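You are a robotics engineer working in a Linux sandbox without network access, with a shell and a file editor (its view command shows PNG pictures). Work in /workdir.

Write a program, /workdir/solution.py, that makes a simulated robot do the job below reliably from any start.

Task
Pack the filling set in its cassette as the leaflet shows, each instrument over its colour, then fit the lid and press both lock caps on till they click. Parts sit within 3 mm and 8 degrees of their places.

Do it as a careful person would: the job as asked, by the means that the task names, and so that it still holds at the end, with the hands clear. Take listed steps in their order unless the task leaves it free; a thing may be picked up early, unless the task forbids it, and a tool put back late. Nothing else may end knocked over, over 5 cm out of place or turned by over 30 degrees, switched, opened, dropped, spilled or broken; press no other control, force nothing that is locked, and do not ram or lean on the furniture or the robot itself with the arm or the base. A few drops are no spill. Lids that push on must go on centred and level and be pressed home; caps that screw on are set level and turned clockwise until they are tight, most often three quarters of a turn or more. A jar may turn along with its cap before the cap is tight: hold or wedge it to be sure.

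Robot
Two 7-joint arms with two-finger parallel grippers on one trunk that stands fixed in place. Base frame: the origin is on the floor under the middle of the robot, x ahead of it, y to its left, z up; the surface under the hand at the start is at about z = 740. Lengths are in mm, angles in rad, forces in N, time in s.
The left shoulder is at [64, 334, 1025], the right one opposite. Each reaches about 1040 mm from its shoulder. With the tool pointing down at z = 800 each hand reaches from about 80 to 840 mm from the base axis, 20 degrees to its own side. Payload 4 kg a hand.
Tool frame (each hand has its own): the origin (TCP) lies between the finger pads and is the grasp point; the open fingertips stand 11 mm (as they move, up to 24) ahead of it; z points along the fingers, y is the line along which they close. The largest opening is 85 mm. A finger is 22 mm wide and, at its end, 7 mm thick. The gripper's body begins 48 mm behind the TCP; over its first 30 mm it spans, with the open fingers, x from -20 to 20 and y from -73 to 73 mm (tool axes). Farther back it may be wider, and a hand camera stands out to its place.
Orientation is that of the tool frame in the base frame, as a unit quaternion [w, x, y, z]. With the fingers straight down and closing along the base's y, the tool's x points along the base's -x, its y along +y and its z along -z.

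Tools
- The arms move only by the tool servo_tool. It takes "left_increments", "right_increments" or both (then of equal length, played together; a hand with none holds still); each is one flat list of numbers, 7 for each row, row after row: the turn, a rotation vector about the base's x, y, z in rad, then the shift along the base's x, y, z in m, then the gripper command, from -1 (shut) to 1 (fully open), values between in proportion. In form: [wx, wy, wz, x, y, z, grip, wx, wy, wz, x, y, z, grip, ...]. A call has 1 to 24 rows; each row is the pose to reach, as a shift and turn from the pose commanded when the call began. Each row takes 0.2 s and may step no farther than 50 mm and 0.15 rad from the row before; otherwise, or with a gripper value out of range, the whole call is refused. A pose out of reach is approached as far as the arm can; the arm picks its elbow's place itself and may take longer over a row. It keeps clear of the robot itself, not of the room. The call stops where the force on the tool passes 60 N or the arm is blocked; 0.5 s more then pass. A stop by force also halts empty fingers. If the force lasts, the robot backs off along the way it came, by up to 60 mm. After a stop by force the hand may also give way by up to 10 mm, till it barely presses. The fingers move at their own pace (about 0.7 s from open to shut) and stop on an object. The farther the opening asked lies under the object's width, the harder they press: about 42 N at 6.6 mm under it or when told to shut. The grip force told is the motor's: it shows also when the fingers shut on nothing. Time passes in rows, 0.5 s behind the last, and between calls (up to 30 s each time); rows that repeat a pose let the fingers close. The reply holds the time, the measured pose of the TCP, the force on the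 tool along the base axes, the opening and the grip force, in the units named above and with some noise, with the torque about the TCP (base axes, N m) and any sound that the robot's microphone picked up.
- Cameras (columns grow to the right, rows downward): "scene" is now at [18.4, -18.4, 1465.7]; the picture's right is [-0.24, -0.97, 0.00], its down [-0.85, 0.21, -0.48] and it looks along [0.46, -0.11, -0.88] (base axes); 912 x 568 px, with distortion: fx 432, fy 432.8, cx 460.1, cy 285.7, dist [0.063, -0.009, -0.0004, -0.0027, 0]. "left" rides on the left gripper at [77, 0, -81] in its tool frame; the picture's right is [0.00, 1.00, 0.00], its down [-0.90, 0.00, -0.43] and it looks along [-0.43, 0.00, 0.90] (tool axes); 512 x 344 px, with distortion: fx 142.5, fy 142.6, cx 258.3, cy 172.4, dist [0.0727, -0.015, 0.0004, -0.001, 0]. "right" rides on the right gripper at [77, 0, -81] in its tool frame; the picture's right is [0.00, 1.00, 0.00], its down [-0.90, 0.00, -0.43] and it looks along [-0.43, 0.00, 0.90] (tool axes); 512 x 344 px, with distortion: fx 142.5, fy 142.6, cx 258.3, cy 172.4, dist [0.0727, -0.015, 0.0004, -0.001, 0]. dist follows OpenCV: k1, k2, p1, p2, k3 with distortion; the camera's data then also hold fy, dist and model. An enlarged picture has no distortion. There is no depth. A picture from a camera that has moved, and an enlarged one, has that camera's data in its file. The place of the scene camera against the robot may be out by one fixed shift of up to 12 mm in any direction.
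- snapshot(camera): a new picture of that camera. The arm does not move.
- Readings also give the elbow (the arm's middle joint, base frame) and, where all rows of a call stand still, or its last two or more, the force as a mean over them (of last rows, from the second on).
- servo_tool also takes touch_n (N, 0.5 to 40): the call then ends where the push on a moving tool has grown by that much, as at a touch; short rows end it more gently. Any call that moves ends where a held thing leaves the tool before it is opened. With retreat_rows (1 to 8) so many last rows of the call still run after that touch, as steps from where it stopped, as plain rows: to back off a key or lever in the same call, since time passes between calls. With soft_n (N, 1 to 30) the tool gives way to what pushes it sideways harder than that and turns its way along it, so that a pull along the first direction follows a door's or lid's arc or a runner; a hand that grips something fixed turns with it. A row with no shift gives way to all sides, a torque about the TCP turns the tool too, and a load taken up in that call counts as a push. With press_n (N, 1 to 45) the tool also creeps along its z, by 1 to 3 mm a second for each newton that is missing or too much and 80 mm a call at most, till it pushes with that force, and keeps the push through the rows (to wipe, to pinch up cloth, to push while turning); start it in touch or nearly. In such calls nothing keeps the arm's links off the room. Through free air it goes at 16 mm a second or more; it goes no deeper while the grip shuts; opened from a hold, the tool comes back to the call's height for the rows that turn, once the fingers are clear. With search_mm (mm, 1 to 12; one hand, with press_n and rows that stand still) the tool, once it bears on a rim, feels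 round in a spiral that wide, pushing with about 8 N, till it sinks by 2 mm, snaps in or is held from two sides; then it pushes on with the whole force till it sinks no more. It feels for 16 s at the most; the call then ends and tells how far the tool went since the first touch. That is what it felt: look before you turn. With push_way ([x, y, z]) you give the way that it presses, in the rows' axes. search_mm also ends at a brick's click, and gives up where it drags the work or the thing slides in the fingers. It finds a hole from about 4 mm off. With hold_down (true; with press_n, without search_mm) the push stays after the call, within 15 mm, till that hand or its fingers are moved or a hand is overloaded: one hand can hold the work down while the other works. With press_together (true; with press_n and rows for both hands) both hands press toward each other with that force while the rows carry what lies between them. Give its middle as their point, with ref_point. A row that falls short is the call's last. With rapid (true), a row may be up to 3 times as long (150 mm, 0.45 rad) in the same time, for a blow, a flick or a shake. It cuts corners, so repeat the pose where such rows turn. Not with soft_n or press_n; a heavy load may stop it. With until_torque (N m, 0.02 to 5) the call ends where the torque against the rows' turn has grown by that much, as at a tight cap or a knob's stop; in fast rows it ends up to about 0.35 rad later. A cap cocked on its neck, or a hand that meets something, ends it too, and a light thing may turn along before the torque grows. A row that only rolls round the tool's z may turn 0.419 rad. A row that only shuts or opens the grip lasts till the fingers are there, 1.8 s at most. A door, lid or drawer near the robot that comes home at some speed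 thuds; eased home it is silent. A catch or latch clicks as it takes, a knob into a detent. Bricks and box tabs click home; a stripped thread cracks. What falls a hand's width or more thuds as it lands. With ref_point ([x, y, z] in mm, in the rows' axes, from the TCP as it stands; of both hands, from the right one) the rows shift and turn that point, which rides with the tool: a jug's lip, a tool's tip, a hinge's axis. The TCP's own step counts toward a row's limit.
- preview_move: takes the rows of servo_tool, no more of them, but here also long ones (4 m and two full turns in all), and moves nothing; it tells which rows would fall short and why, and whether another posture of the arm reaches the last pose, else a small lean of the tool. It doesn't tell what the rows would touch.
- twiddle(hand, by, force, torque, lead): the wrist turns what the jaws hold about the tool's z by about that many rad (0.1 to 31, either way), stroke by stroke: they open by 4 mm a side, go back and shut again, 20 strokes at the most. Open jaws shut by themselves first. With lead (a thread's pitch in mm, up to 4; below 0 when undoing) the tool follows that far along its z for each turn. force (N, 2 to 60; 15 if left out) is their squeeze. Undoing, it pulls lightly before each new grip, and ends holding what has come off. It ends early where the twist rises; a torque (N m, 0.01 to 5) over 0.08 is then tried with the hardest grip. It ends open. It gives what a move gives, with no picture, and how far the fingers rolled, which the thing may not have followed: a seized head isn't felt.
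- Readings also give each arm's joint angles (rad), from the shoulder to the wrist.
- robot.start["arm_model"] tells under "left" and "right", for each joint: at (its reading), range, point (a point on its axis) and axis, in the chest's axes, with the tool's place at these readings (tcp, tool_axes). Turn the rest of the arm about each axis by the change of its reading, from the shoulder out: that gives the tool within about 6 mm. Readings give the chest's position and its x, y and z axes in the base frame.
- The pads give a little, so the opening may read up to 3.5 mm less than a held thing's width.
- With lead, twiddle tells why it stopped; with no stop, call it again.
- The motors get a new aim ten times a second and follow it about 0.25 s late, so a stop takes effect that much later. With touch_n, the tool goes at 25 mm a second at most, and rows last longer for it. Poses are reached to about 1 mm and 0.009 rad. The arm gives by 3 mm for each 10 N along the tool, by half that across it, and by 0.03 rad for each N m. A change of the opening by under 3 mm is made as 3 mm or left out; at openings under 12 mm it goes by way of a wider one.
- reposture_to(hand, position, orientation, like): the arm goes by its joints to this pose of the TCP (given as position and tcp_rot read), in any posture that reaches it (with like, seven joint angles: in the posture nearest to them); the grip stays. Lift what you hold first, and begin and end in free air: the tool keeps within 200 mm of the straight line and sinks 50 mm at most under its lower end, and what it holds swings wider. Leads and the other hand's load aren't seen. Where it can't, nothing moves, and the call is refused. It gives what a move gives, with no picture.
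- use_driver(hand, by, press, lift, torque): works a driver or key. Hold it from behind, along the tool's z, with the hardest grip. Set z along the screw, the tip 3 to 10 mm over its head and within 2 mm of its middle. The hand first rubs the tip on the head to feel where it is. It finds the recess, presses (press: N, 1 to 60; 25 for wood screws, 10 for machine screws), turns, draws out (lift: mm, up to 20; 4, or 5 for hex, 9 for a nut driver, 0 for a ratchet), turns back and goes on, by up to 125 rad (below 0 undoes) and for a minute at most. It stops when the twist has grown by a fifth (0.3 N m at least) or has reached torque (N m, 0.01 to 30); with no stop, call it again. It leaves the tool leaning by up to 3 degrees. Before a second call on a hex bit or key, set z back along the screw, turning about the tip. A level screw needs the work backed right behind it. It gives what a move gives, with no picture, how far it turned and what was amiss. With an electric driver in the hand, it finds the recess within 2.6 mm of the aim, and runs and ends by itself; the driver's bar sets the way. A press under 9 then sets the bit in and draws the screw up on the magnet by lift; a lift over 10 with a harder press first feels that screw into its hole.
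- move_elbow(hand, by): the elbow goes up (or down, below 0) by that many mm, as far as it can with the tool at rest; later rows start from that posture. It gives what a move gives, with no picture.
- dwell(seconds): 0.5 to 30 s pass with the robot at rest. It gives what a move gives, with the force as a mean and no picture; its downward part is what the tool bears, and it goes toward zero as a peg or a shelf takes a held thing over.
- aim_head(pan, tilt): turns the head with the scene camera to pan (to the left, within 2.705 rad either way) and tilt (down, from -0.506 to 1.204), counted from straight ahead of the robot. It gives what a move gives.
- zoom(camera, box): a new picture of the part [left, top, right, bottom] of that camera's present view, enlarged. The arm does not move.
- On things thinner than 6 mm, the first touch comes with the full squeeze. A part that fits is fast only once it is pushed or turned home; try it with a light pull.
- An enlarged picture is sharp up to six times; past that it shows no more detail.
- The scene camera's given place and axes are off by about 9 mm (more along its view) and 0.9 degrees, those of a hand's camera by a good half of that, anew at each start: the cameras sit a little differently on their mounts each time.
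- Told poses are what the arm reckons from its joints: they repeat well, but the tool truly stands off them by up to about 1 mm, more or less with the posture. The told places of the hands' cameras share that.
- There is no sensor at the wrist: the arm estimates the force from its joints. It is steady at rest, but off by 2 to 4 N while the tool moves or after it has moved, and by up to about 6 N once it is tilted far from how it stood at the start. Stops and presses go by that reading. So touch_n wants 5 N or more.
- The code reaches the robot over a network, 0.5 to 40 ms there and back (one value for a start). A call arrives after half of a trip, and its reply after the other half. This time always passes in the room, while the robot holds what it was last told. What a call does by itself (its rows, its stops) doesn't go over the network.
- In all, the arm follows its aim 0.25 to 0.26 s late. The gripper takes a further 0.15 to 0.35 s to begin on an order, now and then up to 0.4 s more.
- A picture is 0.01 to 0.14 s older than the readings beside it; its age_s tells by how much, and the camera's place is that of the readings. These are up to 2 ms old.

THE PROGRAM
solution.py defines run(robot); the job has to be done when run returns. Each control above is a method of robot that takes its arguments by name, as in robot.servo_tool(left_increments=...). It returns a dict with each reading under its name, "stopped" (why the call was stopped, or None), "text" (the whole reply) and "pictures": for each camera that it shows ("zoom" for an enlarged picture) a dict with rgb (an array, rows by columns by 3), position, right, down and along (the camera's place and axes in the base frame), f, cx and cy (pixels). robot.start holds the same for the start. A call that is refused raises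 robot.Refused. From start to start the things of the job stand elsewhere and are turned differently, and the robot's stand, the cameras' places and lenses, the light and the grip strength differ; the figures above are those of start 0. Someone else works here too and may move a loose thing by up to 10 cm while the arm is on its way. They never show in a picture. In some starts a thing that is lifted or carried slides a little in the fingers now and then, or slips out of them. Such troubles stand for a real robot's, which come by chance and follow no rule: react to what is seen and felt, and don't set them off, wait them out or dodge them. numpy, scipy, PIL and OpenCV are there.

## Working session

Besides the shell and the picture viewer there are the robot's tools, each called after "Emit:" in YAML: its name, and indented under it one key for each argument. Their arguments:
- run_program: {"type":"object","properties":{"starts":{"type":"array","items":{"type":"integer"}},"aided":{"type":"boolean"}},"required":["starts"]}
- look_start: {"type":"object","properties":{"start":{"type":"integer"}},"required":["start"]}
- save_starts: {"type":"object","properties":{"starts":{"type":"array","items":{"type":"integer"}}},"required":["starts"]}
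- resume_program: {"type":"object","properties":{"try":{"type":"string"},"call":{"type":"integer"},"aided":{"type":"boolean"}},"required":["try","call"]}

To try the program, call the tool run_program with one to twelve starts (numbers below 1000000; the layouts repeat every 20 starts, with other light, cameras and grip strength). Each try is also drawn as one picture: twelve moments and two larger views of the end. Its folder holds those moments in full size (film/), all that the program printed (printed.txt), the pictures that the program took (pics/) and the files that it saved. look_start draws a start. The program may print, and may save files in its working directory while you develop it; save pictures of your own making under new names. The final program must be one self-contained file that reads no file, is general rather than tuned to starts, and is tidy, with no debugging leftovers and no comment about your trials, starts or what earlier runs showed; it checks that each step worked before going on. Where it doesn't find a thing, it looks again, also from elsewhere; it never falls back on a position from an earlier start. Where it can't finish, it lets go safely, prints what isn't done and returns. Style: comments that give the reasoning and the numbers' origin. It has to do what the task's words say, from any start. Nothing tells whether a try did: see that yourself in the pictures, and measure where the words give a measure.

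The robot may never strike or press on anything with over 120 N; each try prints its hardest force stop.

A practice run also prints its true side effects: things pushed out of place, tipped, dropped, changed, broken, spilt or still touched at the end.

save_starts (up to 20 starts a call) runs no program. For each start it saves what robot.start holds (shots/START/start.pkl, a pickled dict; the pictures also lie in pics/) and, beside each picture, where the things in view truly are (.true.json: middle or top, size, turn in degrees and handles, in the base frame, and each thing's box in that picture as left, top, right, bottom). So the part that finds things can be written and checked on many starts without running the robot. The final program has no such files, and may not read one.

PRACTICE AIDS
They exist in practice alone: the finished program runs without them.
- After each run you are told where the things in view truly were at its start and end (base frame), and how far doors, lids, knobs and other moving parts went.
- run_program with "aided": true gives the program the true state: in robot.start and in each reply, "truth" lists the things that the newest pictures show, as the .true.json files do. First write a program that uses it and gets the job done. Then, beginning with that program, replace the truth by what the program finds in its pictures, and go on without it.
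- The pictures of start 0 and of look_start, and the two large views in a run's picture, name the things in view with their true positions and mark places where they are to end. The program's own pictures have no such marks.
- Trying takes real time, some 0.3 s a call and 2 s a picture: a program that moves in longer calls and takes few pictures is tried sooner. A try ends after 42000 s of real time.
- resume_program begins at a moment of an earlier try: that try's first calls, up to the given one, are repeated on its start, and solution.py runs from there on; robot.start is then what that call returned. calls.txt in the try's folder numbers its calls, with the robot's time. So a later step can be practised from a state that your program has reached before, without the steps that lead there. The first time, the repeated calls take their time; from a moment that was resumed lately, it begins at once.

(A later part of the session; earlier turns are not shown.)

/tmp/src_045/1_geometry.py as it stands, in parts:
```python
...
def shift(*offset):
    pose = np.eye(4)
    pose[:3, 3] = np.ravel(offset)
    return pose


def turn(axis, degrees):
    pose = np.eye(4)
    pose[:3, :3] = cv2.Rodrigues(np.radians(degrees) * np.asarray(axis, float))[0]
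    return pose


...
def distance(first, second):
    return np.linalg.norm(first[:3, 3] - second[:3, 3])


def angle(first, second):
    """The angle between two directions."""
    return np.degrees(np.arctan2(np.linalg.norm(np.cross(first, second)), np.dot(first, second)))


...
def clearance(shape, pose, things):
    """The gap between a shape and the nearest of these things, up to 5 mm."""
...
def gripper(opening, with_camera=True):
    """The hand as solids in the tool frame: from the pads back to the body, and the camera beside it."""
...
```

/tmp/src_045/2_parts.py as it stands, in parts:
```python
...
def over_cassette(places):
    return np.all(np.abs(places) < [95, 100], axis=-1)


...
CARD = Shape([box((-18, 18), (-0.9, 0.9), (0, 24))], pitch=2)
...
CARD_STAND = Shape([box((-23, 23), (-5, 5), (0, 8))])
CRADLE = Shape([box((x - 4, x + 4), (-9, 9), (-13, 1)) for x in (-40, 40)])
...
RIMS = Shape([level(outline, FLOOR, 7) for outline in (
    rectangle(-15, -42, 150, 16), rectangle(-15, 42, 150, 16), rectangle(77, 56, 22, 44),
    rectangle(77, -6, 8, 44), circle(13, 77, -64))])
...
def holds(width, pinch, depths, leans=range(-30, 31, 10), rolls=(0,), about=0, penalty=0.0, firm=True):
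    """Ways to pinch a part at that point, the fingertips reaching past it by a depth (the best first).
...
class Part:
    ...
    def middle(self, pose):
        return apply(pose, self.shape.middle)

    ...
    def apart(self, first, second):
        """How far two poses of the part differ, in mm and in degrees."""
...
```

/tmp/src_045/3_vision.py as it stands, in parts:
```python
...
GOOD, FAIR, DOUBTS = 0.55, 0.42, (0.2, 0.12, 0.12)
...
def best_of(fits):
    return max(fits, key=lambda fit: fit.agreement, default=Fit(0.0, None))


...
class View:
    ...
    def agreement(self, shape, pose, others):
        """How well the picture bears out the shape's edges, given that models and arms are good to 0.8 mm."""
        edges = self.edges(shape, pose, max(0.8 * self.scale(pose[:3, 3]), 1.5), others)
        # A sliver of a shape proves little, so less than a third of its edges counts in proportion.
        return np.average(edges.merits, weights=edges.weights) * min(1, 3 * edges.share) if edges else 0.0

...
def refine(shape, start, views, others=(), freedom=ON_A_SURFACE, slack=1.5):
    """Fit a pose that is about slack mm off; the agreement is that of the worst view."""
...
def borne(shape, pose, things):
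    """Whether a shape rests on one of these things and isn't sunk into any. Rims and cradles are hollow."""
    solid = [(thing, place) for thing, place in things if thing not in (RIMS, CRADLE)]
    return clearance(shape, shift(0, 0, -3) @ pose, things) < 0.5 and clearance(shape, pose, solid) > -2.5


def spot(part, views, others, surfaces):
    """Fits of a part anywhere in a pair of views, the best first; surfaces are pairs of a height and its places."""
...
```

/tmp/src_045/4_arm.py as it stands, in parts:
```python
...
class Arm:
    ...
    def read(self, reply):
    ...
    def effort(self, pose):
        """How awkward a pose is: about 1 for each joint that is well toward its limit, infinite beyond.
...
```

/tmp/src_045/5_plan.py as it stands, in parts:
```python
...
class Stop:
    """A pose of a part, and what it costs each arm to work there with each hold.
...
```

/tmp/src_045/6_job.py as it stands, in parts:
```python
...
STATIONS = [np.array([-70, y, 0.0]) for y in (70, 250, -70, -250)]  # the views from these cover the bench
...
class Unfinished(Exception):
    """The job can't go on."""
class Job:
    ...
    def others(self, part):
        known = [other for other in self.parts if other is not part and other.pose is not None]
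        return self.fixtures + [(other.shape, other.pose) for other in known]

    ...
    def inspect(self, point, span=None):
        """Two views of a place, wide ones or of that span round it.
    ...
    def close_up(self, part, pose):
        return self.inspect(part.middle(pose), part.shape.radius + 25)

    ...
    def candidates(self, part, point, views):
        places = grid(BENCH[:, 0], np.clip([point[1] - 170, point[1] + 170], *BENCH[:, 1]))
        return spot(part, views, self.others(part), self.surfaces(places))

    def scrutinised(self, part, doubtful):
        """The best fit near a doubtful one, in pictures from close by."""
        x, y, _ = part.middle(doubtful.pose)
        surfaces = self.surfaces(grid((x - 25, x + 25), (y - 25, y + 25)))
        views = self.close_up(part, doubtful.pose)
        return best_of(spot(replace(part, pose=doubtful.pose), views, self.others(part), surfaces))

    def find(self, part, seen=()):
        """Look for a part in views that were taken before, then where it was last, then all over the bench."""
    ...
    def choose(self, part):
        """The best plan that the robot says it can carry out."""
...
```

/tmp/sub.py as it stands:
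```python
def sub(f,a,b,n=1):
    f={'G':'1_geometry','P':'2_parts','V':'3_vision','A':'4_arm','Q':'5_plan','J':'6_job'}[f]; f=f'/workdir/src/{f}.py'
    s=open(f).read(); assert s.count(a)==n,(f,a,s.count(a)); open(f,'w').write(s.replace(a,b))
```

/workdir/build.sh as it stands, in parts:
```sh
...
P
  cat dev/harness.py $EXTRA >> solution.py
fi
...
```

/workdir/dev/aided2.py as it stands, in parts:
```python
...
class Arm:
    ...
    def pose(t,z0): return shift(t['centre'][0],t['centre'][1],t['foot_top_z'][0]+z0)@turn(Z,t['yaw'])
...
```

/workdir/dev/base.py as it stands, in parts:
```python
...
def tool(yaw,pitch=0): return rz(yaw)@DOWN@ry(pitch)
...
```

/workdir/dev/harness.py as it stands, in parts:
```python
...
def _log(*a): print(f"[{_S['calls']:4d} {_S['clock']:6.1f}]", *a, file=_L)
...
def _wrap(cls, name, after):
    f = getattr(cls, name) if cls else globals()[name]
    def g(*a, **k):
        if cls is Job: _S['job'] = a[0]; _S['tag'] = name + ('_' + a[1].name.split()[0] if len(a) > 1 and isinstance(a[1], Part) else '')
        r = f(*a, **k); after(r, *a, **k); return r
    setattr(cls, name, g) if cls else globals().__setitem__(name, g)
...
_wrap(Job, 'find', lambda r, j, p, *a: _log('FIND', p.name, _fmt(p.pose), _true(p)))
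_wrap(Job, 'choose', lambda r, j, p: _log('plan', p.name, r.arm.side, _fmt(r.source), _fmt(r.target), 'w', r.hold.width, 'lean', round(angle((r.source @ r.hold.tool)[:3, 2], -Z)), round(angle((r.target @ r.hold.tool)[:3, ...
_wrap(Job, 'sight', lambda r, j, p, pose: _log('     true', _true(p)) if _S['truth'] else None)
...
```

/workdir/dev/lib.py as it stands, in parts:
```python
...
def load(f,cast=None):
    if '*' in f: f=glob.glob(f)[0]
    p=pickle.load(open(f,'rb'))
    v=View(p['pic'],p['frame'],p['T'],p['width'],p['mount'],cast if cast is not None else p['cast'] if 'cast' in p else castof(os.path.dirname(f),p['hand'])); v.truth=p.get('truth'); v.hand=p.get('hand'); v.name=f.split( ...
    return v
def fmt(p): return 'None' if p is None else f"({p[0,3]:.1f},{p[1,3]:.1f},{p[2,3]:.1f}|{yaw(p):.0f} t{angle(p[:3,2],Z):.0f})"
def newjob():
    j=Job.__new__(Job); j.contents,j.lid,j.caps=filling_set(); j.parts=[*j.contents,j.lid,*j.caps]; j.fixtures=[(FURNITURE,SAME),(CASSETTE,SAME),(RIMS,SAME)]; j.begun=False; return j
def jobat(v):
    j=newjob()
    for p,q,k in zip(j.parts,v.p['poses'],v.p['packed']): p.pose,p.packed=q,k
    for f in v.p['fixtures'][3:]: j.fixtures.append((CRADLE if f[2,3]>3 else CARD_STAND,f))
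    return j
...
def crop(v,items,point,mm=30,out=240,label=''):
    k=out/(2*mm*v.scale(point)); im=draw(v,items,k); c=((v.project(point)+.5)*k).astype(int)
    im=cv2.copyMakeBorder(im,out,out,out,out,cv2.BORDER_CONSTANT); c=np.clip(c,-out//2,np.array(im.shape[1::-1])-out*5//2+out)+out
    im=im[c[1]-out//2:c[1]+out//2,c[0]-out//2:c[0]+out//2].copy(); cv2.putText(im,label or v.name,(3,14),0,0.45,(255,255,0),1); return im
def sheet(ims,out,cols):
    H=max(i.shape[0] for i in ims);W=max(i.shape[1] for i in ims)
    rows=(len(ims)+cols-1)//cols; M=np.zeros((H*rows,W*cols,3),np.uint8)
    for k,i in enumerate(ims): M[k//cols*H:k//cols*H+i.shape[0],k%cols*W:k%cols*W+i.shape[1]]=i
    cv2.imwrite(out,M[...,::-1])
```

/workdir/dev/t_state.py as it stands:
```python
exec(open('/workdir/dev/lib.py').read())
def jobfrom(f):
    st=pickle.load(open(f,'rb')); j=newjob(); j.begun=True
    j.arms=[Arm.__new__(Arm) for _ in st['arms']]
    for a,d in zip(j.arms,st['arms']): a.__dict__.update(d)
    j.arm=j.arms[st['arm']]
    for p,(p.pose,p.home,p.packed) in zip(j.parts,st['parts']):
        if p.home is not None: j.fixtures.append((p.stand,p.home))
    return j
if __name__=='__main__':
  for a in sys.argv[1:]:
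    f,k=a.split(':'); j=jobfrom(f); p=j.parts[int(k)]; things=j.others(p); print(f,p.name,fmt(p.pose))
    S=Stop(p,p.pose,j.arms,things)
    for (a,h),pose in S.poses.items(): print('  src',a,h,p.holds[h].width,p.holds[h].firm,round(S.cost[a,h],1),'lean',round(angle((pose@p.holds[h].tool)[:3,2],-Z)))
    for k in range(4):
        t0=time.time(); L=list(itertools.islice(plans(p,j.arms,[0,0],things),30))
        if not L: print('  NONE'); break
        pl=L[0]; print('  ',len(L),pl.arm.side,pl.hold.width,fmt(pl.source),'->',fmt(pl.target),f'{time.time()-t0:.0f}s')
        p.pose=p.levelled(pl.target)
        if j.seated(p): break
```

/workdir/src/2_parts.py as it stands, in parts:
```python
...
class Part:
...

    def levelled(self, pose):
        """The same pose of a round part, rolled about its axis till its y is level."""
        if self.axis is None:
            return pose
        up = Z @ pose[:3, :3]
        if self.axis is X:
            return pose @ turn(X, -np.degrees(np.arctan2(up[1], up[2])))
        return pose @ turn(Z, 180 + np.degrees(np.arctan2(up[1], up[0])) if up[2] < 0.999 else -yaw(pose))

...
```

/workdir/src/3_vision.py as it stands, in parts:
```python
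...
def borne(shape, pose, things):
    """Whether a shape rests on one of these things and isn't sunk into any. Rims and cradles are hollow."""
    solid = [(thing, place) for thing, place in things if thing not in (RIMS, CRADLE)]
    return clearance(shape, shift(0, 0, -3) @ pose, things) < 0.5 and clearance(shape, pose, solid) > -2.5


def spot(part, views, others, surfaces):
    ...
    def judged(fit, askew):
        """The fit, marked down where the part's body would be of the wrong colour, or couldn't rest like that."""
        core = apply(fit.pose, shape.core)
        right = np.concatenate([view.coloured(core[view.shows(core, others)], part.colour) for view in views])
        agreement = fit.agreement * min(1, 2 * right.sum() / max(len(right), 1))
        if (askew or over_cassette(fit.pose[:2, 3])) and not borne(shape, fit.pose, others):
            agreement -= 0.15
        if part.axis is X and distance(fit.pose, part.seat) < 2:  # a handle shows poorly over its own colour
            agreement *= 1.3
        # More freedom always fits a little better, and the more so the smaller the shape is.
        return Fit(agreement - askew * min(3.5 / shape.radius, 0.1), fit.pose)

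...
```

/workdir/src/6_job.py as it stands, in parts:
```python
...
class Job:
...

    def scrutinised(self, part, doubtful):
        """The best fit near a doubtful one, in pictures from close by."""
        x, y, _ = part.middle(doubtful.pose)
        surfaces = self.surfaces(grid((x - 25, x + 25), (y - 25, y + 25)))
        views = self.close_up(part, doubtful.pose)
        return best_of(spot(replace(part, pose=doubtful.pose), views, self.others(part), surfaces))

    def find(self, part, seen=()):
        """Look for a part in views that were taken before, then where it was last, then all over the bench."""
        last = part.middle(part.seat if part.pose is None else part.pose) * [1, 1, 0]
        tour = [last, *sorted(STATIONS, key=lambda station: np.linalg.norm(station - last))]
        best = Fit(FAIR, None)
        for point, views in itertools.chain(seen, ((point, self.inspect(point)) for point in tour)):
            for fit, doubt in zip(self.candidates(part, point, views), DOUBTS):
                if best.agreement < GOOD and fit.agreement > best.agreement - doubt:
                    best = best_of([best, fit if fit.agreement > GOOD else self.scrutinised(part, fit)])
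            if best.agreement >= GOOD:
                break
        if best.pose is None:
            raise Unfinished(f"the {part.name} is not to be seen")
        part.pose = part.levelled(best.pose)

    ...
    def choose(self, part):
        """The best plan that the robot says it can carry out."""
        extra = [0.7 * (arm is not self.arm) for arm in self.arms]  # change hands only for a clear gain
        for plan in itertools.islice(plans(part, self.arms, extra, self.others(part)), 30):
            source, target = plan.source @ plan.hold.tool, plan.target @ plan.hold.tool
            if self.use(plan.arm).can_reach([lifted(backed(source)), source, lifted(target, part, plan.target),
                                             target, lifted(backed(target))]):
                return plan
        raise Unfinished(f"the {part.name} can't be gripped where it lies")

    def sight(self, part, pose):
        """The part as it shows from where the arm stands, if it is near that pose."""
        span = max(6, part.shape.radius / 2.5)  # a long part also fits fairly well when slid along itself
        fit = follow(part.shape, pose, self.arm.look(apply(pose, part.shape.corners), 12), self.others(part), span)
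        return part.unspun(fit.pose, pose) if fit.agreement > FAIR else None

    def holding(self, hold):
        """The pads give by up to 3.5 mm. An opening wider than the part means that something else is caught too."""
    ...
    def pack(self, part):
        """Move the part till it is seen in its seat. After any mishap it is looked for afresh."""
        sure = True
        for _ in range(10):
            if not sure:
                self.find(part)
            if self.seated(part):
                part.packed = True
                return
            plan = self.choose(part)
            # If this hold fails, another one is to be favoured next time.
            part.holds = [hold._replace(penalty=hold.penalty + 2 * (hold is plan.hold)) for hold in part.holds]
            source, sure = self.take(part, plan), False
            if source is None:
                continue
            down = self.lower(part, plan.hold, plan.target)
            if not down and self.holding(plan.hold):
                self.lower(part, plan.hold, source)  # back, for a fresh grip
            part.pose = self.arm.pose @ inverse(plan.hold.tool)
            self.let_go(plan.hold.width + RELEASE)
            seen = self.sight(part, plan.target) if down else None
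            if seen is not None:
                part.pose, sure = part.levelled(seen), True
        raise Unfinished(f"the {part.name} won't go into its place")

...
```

```bash
cd /workdir && export OMP_NUM_THREADS=1; ls runs/045_start215/state*; head -24 runs/045_start215/log.txt | cut -c1-420; cat > /tmp/t2.py <<'E'
__name__='x'
exec(open('/workdir/dev/t_state.py').read())
j=jobfrom('runs/045_start215/state_236.pkl'); p=j.parts[5]; things=j.others(p); print(fmt(p.pose),[a.shoulder for a in j.arms])
S=Stop(p,p.pose,j.arms,things); print(len(S.poses))
for h in range(0,30):
    hold=p.holds[h]; tool=p.pose@hold.tool
    print(f"{h}: lean {angle(tool[:3,2],-Z):.0f} e{[round(float(a.effort(tool)),1) for a in j.arms]}",[round(float(clearance(gripper(hold.width),tool,[t])),1) for t in things if clearance(gripper(hold.width),tool,[t])<2])
E
python /tmp/t2.py
```

```text
runs/045_start215/state_105.pkl
runs/045_start215/state_133.pkl
runs/045_start215/state_159.pkl
runs/045_start215/state_187.pkl
runs/045_start215/state_213.pkl
runs/045_start215/state_236.pkl
[  25   40.3]    feel 1.10 off [ 0.34 -0.6 ] lag 3.1 F [0.2, 1.6, 6.8] w 0.0
[  44   59.9] cal left [-0.49  3.07  0.35  0.07 -0.82 -0.64] [474.37 -84.05 750.17] 0.02
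[  52   73.3] inspect [-70.  70.   0.] () left
[  56   76.2] inspect [-70. 250.   0.] () left
[  80   98.0]    feel 1.10 off [0.63 0.6 ] lag 3.1 F [3.0, 1.3, 5.8] w 0.0
[  96  116.2] cal right [-1.05 -0.13 -5.06 -0.25 -0.26 -0.35] [474.67 -83.74 750.17] -0.09
[ 101  125.7] inspect [-70. -70.   0.] () right
[ 105  128.8] inspect [ -70. -250.    0.] () right
[ 105  128.8]    spot #17 red instrument ['0.48(-112.7,-242.4,13.0|-90.0 t0)', '0.44(-112.7,-228.8,13.0|-90.0 t0)']
[ 105  128.8]    spot #17 red instrument ['0.87(-111.9,-242.6,13.0|-90.2 t0)']
[ 105  128.8]    spot #17 orange instrument ['0.68(-22.5,-242.3,13.0|-89.9 t0)', '0.47(-22.6,-228.6,13.0|-89.8 t0)']
[ 105  128.8]    spot #17 orange instrument ['0.86(-22.0,-242.3,13.0|-90.0 t0)']
[ 105  128.8]    spot #17 yellow instrument ['0.84(67.7,-242.7,13.0|-89.9 t0)', '0.57(67.7,-228.5,13.0|-89.9 t0)']
[ 105  128.8]    spot #17 yellow instrument ['0.89(68.1,-242.2,13.0|-89.9 t0)', '0.47(70.6,-232.6,4.7|-89.8 t0)']
[ 105  128.8]    spot #17 green instrument ['0.55(-158.1,-240.4,13.0|-90.3 t0)', '0.45(-157.8,-226.0,13.0|-90.2 t0)']
[ 105  128.8]    spot #17 green instrument ['0.69(-161.1,-242.7,4.7|-90.1 t0)', '0.55(-156.9,-234.1,13.0|-91.0 t0)']
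[ 105  128.8]    spot #17 blue instrument ['0.59(22.3,-241.0,13.0|-90.2 t0)', '0.42(22.5,-217.0,13.0|-90.5 t0)']
[ 105  128.8]    spot #17 blue instrument ['0.78(23.0,-242.2,13.0|-90.0 t0)']
[ 105  128.8]    spot #17 purple instrument ['0.78(-67.2,-242.4,13.0|-90.1 t0)', '0.59(-67.1,-226.6,13.0|-90.2 t0)']
[ 105  128.8]    spot #17 bur holder ['0.76(-132.9,-65.3,0.0|-90.0 t0)', '0.39(-132.9,-79.1,0.0|-90.0 t0)']
[ 105  128.8]    spot #17 lid ['0.90(-24.4,238.2,0.0|-0.0 t0)', '0.73(-36.5,238.2,0.0|-0.0 t0)']
[ 105  128.8]    spot #17 lid ['0.86(-24.9,238.1,0.0|-0.0 t0)', '0.71(-12.8,238.1,0.0|179.9 t0)']
[ 105  128.8]    spot #17 notched rack ['0.66(-135.8,55.0,0.0|90.0 t0)', '0.65(-181.7,84.0,0.0|82.5 t0)']
[ 105  128.8]    spot #17 notched rack ['0.35(-276.3,129.4,-4.0|90.0 t90)', '0.35(-276.4,185.8,-4.0|90.2 t90)']
(-161.1,-242.7,4.7|-90 t0) [array([-414.26,  414.16,  274.73]), array([-414.4 , -246.15,  274.73])]
0
0: lean 27 e[inf, 0.0] [-5.0]
1: lean 27 e[inf, 0.5] [-5.0]
2: lean 19 e[inf, 0.4] [-4.0]
3: lean 19 e[inf, 1.3] [-4.0]
4: lean 15 e[inf, inf] [-2.1]
5: lean 15 e[inf, inf] [-2.1]
6: lean 19 e[inf, inf] [-4.0]
7: lean 19 e[inf, inf] [-4.0]
8: lean 27 e[inf, inf] [-5.0]
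9: lean 27 e[inf, inf] [-5.0]
10: lean 23 e[inf, 0.2] [-4.2]
11: lean 23 e[inf, 0.2] [-4.2]
12: lean 11 e[inf, 0.7] [-2.3]
13: lean 11 e[inf, 0.7] [-2.3]
14: lean 0 e[inf, inf] [-0.3]
15: lean 0 e[inf, inf] [-0.3]
16: lean 11 e[inf, inf] [-2.3]
17: lean 11 e[inf, inf] [-2.3]
18: lean 23 e[inf, inf] [-4.2]
19: lean 23 e[inf, inf] [-4.2]
20: lean 27 e[inf, inf] [-5.0]
21: lean 27 e[inf, 0.1] [-5.0]
22: lean 19 e[inf, inf] [-4.0]
23: lean 19 e[inf, 0.4] [-4.0]
24: lean 15 e[inf, inf] [-2.1]
25: lean 15 e[inf, inf] [-2.1]
26: lean 19 e[inf, inf] [-4.0]
27: lean 19 e[inf, inf] [-4.0]
28: lean 27 e[inf, inf] [-5.0]
29: lean 27 e[inf, inf] [-5.0]
```

```bash
cd /workdir && export OMP_NUM_THREADS=1; cat > /tmp/t7.py <<'E'
exec(open('/workdir/dev/lib.py').read())
V=[load(f'runs/045_start215/{m:03d}_*.pkl') for m in (16,17)]; j=jobat(V[0]); p=j.parts[5]
ims=[]
for pose in (shift(-158,-242.3,13)@turn(Z,-90),shift(-161.1,-242.7,4.7)@turn(Z,-90)):
    f=refine(p.shape,pose,V,j.others(p),slack=2); print(fmt(f.pose),f.agreement,[v.agreement(p.shape,f.pose,[]) for v in V])
    ims+=[crop(v,[(p.shape,f.pose)],np.array([-158,-242,10.]),70,420) for v in V]
sheet(ims,'/tmp/a.png',2)
R=[]
for d in sorted(glob.glob('runs/045_start*')+glob.glob('runs/038_start*')):
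    I=sorted(glob.glob(d+'/*inspect.pkl'))[6:8]; V=[load(f) for f in I]; j=jobat(load(sorted(glob.glob(d+'/*sight_notched.pkl'))[0])); r=[]
    for p in j.parts[2:8]:
        a=refine(p.shape,shift(p.pose[0,3],-242.2,13)@turn(Z,-90),V,slack=2).agreement
        b=max(refine(p.shape,shift(p.pose[0,3]+dx,-242.2,4.7)@turn(Z,-90),V,slack=2).agreement for dx in (-3,0,3))
        r.append(a-b)
    R.append(r)
R=np.array(R); print(R.min(0),R.mean(0),np.sort(R[:,3]))
E
python /tmp/t7.py
```

```text
(-156.8,-242.3,13.0|-90 t0) 0.6220428873471415 [np.float64(0.6220428873471415), np.float64(0.6831905749760374)]
(-161.1,-242.6,4.7|-90 t0) 0.6908139123082585 [np.float64(0.6948094066397085), np.float64(0.6908139123082585)]
[ 0.2   0.22  0.17 -0.07  0.17  0.16] [0.31 0.3  0.31 0.13 0.31 0.27] [-0.07  0.02  0.04  0.05  0.06  0.07  0.09  0.09  0.11  0.12  0.12  0.13  0.13  0.15  0.16  0.16  0.17  0.17  0.19  0.2   0.22  0.24  0.25  0.27]
```

View /tmp/a.png

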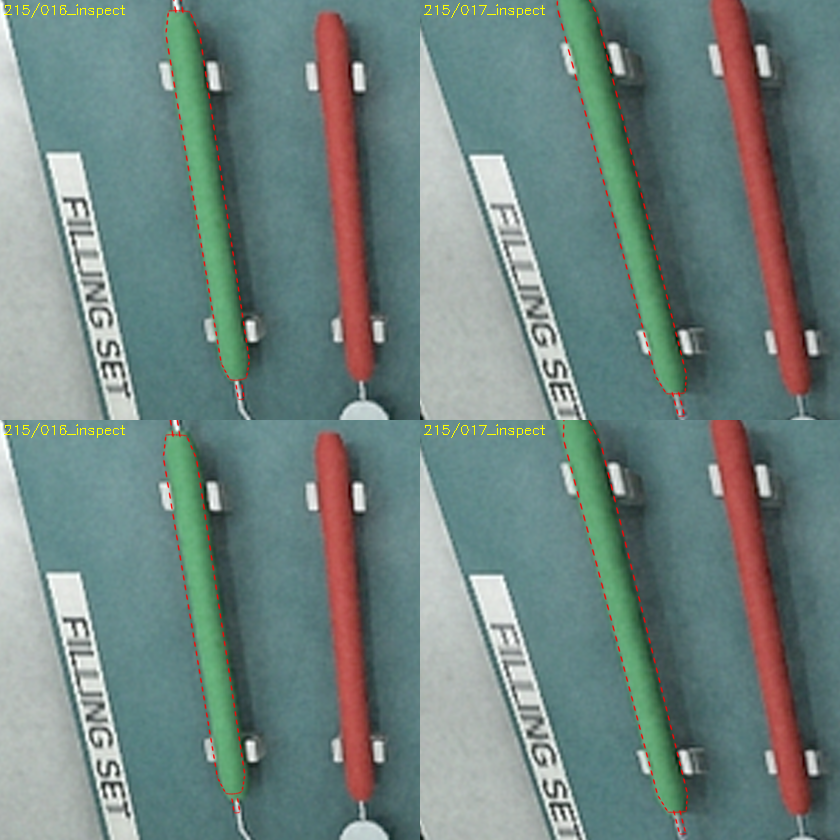

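```bash
cd /workdir && grep -vE "spot|inspect" runs/045_start221/log.txt | cut -c1-170 | awk 'NR<=4 || (NR>=6 && NR<=22) || (NR>=34 && NR<=56)'; echo ...; grep -A12 "plan card" runs/045_start221/log.txt | cut -c1-150 | head -0; tail -32 runs/045_start221/log.txt | grep -E "FIND|FAIL|!" | cut -c1-150
```

```text
[  26   41.4]    feel -5.28 off [-0.06 -0.21] lag 2.72 F [-0.5, 0.6, 4.3] w 0.0
[  43   60.2] cal left [-3.58 -9.15  8.77  0.08 -0.35 -0.07] [473.4  -34.54 749.97] -0.02
[  80  100.1]    feel -4.98 off [-0.06  0.89] lag 3.02 F [-0.3, 0.9, 8.3] w 0.0
[  96  118.6] cal right [ 4.18  0.1  -4.43  0.27  0.25  0.26] [474.71 -34.79 750.27] -0.13
[ 106  131.9] plan notched rack right (-185.9,55.2,0.0|90.1 t0) (-15.0,-42.0,2.5|-0.0 t0) w 12 lean 0 0
[ 110  166.9]    follow #18 0.78 (-185.9,55.2,0.0|90.1 t0) -> (-185.8,54.6,0.0|90.0 t0)
[ 112  169.7]    follow #19 0.79 (-185.8,54.6,0.0|90.0 t0) -> (-186.0,54.7,0.0|90.0 t0)
[ 114  173.1]    grip 0 11.7 39.8
[ 118  178.5]      inhand 0.47 [0.3, 0.3, 0.8, -0.1, 0.3, 0.2] slid 0.60 [-0.1, -0.0, 2.1, 0.7, 0.6, 0.4]
[ 118  178.5]    follow #20 0.81 (0.0,0.0,0.0|-0.0 t0) -> (-0.1,-0.1,0.0|-0.0 t0)
[ 119  179.8]      held (-15.3,-41.6,60.8|0.4 t0) [-15.3 -41.6  64.8] 11.7 []
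[ 127  187.5]    feel 2.41 off [ 0.14 -0.03] lag 2.41 F [-1.4, 0.2, 5.2] w 11.7
[ 133  192.7]    feel 7.21 off [ 0.24 -0.23] lag 1.21 F [-0.5, -0.1, 5.4] w 11.7
[ 142  199.9]    feel 2.41 off [0.14 0.37] lag 2.41 F [-2.0, 0.6, 5.8] w 11.7
[ 149  205.8]    feel 6.11 off [-0.66 -0.03] lag 2.11 F [-2.2, 0.4, 6.0] w 11.7
[ 156  211.6]    feel 6.71 off [0.54 0.07] lag 2.71 F [1.5, 1.4, 5.4] w 11.7
[ 162  216.8]    feel 7.21 off [ 0.24 -0.33] lag 1.21 F [-1.0, 0.4, 4.2] w 11.7
[ 168  221.9]    feel 7.21 off [ 0.04 -0.03] lag 1.21 F [-1.4, 1.1, 4.4] w 11.7
[ 175  227.7]    feel 6.51 off [ 0.54 -0.63] lag 2.51 F [-0.8, -2.7, 8.1] w 11.7
[ 182  233.6]    feel 5.81 off [0.64 0.07] lag 1.81 F [1.6, 1.4, 6.1] w 11.7
[ 188  238.7]    feel 8.31 off [-0.17  0.17] lag 2.31 F [-0.3, -0.2, 6.1] w 11.7
[ 260  299.7] LOWER FAILED notched rack 11.7
[ 271  312.9]    feel 2.33 off [0.13 0.75] lag 2.33 F [0.0, -0.7, 9.1] w 11.7
[ 273  315.1]    grip 15.5 15.2 0.1
[ 279  320.5] FIND notched rack (-185.2,55.1,0.0|90.0 t0) []
[ 280  320.5] plan notched rack right (-185.2,55.1,0.0|-90.0 t0) (-15.0,-42.0,2.5|180.0 t0) w 12 lean 0 0
[ 282  334.8]    follow #23 0.80 (-185.2,55.1,0.0|-90.0 t0) -> (-184.9,54.9,0.0|-90.0 t0)
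[ 284  336.9]    follow #24 0.79 (-184.9,54.9,0.0|-90.0 t0) -> (-184.7,54.8,0.0|-90.0 t0)
[ 286  340.2]    grip 0 11.7 40.1
[ 290  345.6]      inhand 0.56 [-0.0, -0.0, 0.0, -0.3, 0.0, 0.5] slid 0.60 [-0.0, 0.0, 0.0, -1.4, -0.0, 0.8]
[ 290  345.6]    follow #25 0.82 (0.0,0.0,0.0|-0.0 t0) -> (0.4,-0.5,0.0|0.0 t0)
[ 291  346.9]      held (-15.6,-41.6,60.2|-179.7 t0) [-15.6 -41.6  64.2] 11.7 []
[ 300  355.4]    feel 0.72 off [0.13 0.02] lag 2.72 F [-2.4, -0.3, 7.7] w 11.7
[ 302  357.6]    grip 15.5 15.2 0.0
[ 305  360.0]    follow #26 0.63 (-15.0,-42.0,2.5|180.0 t0) -> (-14.9,-42.1,2.5|180.0 t0)
[ 305  360.0] packed notched rack (-14.9,-42.1,2.5|180.0 t0)
[ 306  360.0] plan notched rack right (-135.9,55.2,0.0|90.1 t0) (-15.0,42.0,2.5|-0.0 t0) w 12 lean 0 0
[ 309  364.4]    follow #27 0.80 (-135.9,55.2,0.0|90.1 t0) -> (-136.0,55.6,0.0|90.0 t0)
[ 311  366.5]    follow #28 0.79 (-136.0,55.6,0.0|90.0 t0) -> (-136.1,55.2,0.0|90.0 t0)
[ 313  370.0]    grip 0 11.7 39.6
[ 317  375.7]      inhand 0.60 [0.1, 0.2, -0.0, -0.2, -0.1, 0.1] slid 0.60 [0.3, 0.4, -0.2, -0.9, 0.0, 0.2]
[ 317  375.7]    follow #29 0.81 (0.0,0.0,0.0|-0.0 t0) -> (-0.1,-0.2,0.0|-0.0 t0)
[ 318  377.0]      held (-15.0,42.4,59.9|0.3 t0) [-15.   42.3  63.9] 11.7 []
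[ 326  384.7]    feel 2.46 off [0.08 0.06] lag 2.46 F [-0.4, 0.0, 7.4] w 11.7
...
[ 895  971.9]    ! servo_tool None ['heard: snap']
[ 939 1018.9]    ! servo_tool None ['heard: snap']
```

```bash
cd /workdir && python - <<'E'
exec(open('/tmp/sub.py').read())
sub('V','''        if part.axis is X and distance(fit.pose, part.seat) < 2:  # a handle shows poorly over its own colour
            agreement *= 1.3
''','''        # A handle shows poorly on its own colour and on the board, which leaves its height in doubt.
        if part.axis is X and part.nested(fit.pose):
            agreement *= 1.3
''')
sub('V','''        if (askew or over_cassette(fit.pose[:2, 3])) and not borne(shape, fit.pose, others):''',
'''        if (askew or part.home is not None or over_cassette(fit.pose[:2, 3])) and not borne(shape, fit.pose, others):''')
sub('P','''    def levelled(self, pose):''','''    def nested(self, pose):
        """Whether the part would lie in its seat or its stand; till the stand is found, only its height is known."""
        off_stand = abs(pose[2, 3] - self.props[0][2, 3]) if self.home is None else distance(pose, self.home)
        return distance(pose, self.seat) < 2 or off_stand < 3

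    def levelled(self, pose):''')
sub('J','''        """The best plan that the robot says it can carry out."""''','''        """The best plan that the robot says it can carry out, if there is one."""''')
sub('J','''                return plan
        raise Unfinished(f"the {part.name} can't be gripped where it lies")
''','''                return plan
        return None

    def reconsider(self, part):
        """No hold fits the part. A closer look may show that it doesn't lie as it was thought to."""
        closer = self.scrutinised(part, part.pose)
        if closer.agreement < FAIR or max(part.apart(closer.pose, part.pose)) < 1:
            raise Unfinished(f"the {part.name} can't be gripped where it lies")
        part.pose = part.levelled(closer.pose)
''')
sub('J','''    def scrutinised(self, part, doubtful):
        """The best fit near a doubtful one, in pictures from close by."""
        x, y, _ = part.middle(doubtful.pose)''','''    def scrutinised(self, part, doubtful):
        """The best fit near a doubtful pose, in pictures from close by."""
        x, y, _ = part.middle(doubtful)''')
sub('J','''        views = self.close_up(part, doubtful.pose)
        return best_of(spot(replace(part, pose=doubtful.pose), views''','''        views = self.close_up(part, doubtful)
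        return best_of(spot(replace(part, pose=doubtful), views''')
sub('J','self.scrutinised(part, fit)])','self.scrutinised(part, fit.pose)])')
sub('J','''            plan = self.choose(part)
''','''            plan, sure = self.choose(part), True
            if plan is None:
                self.reconsider(part)
                continue
''')
s=open('dev/harness.py').read()
s=s.replace("_wrap(Job, 'choose', lambda r, j, p: _log(","_wrap(Job, 'choose', lambda r, j, p: _log('NO PLAN FAILED', p.name) if r is None else _log(")
open('dev/harness.py','w').write(s)
E
cat dev/t_survey.py
```

```text
exec(open('/workdir/dev/lib.py').read())
cv2.setNumThreads(1)
for d in sys.argv[1:]:
    vs=[load(f) for f in sorted(glob.glob(d+'/*_inspect.pkl'))[:8]]
    if len(vs)<8: continue
    j=newjob(); t0=time.time(); out=[]
    for part in sorted(j.parts,key=lambda part:(part.colour not in HUES,part.shape is POT,-part.shape.radius)):
        t1=time.time()
        fits=[f for k in range(4) for f in j.candidates(part,STATIONS[k],vs[2*k:2*k+2])]; T=trueof(part,vs)
        def err(f):
            d=[(part.middle(f.pose)-t[0]) for t in T]
            if 'instr' in part.name: return np.hypot(d[0][0],f.pose[1,3]+242)
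            return min(np.linalg.norm(x[:2]) for x in d)+(9 if part.shape is POT and T[0][2]>60 and f.pose[0,2]>-.8 else 0)
        good=best_of(f for f in fits if err(f)<4); bad=best_of(f for f in fits if err(f)>=4)
        out.append(f"{part.name[:3]} {good.agreement:.2f}/{bad.agreement:.2f}".replace('0.','.')+(f" {fmt(bad.pose)}" if bad.agreement>good.agreement-.05 else '')+(f' {time.time()-t1:.0f}s' if time.time()-t1>20 else ''))
        if good.pose is not None: part.pose=part.levelled(good.pose)
    print(d[-2:],' '.join(out),f'{time.time()-t0:.0f}s',flush=True)
```

```bash
cd /workdir && python - <<'E'
exec(open('/tmp/sub.py').read())
sub('J','''        closer = self.scrutinised(part, part.pose)
        if closer.agreement < FAIR or max(part.apart(closer.pose, part.pose)) < 1:
            raise Unfinished(f"the {part.name} can't be gripped where it lies")
        part.pose = part.levelled(closer.pose)
''','''        before, closer = part.pose, self.scrutinised(part, part.pose)
        if closer.agreement > FAIR:
            part.pose = part.levelled(closer.pose)
        else:
            self.find(part)
        off, turned = part.apart(part.pose, before)
        if off < 1.5 and turned < 5:
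            raise Unfinished(f"the {part.name} can't be gripped where it lies")
''')
sub('V','''isn't sunk into any. Rims and cradles are hollow."""
    solid = [(thing, place) for thing, place in things if thing not in (RIMS, CRADLE)]''','''isn't sunk into any. Rims and stands are hollow."""
    solid = [(thing, place) for thing, place in things if thing not in (RIMS, CRADLE, CARD_STAND)]''')
E
cat > dev/t_survey2.py <<'E'
exec(open('/workdir/dev/lib.py').read())
cv2.setNumThreads(1)
for d in sys.argv[1:]:
    vs=[load(f) for f in sorted(glob.glob(d+'/*_inspect.pkl'))[:8]]
    ref=jobat(load(sorted(glob.glob(d+'/*sight_notched.pkl'))[0])); j=newjob(); t0=time.time(); out=[]
    for part in sorted(j.parts,key=lambda part:(part.colour=='grey',-part.shape.radius)):
        fits=[f for k in range(4) for f in j.candidates(part,STATIONS[k],vs[2*k:2*k+2])]
        R=[q.pose for q in ref.parts if q.name==part.name]
        if 'instr' in part.name: R=[shift(R[0][0,3],-242.2,13)@turn(Z,-90)]
        ok=lambda f: any(part.apart(f.pose,r)[0]<5 and part.apart(f.pose,r)[1]<20 or (part.shape is CARD and part.apart(f.pose,r)[0]<3) for r in R)
        good=best_of(f for f in fits if ok(f)); bad=best_of(f for f in fits if not ok(f))
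        if good.agreement<GOOD or good.agreement<bad.agreement+.08: out.append(f"{part.name[:4]} {good.agreement:.2f}/{bad.agreement:.2f}{fmt(bad.pose)}")
        if good.agreement>GOOD:
            part.pose=part.levelled(good.pose)
            if part.stand: part.home=part.pose; j.fixtures.append((part.stand,part.home))
    print(d[-3:],' '.join(out),f'{time.time()-t0:.0f}s',flush=True)
E
export OMP_NUM_THREADS=1; python dev/t_survey2.py runs/045_start21[2-7] > /tmp/s1.txt 2>&1 & python dev/t_survey2.py runs/045_start21[89] runs/045_start22? > /tmp/s2.txt 2>&1; wait; cat /tmp/s1.txt /tmp/s2.txt
```

```text
Still running in the background as job /tmp/bash_jobs.1000/51f5a00e1acc (pid 14478).
```

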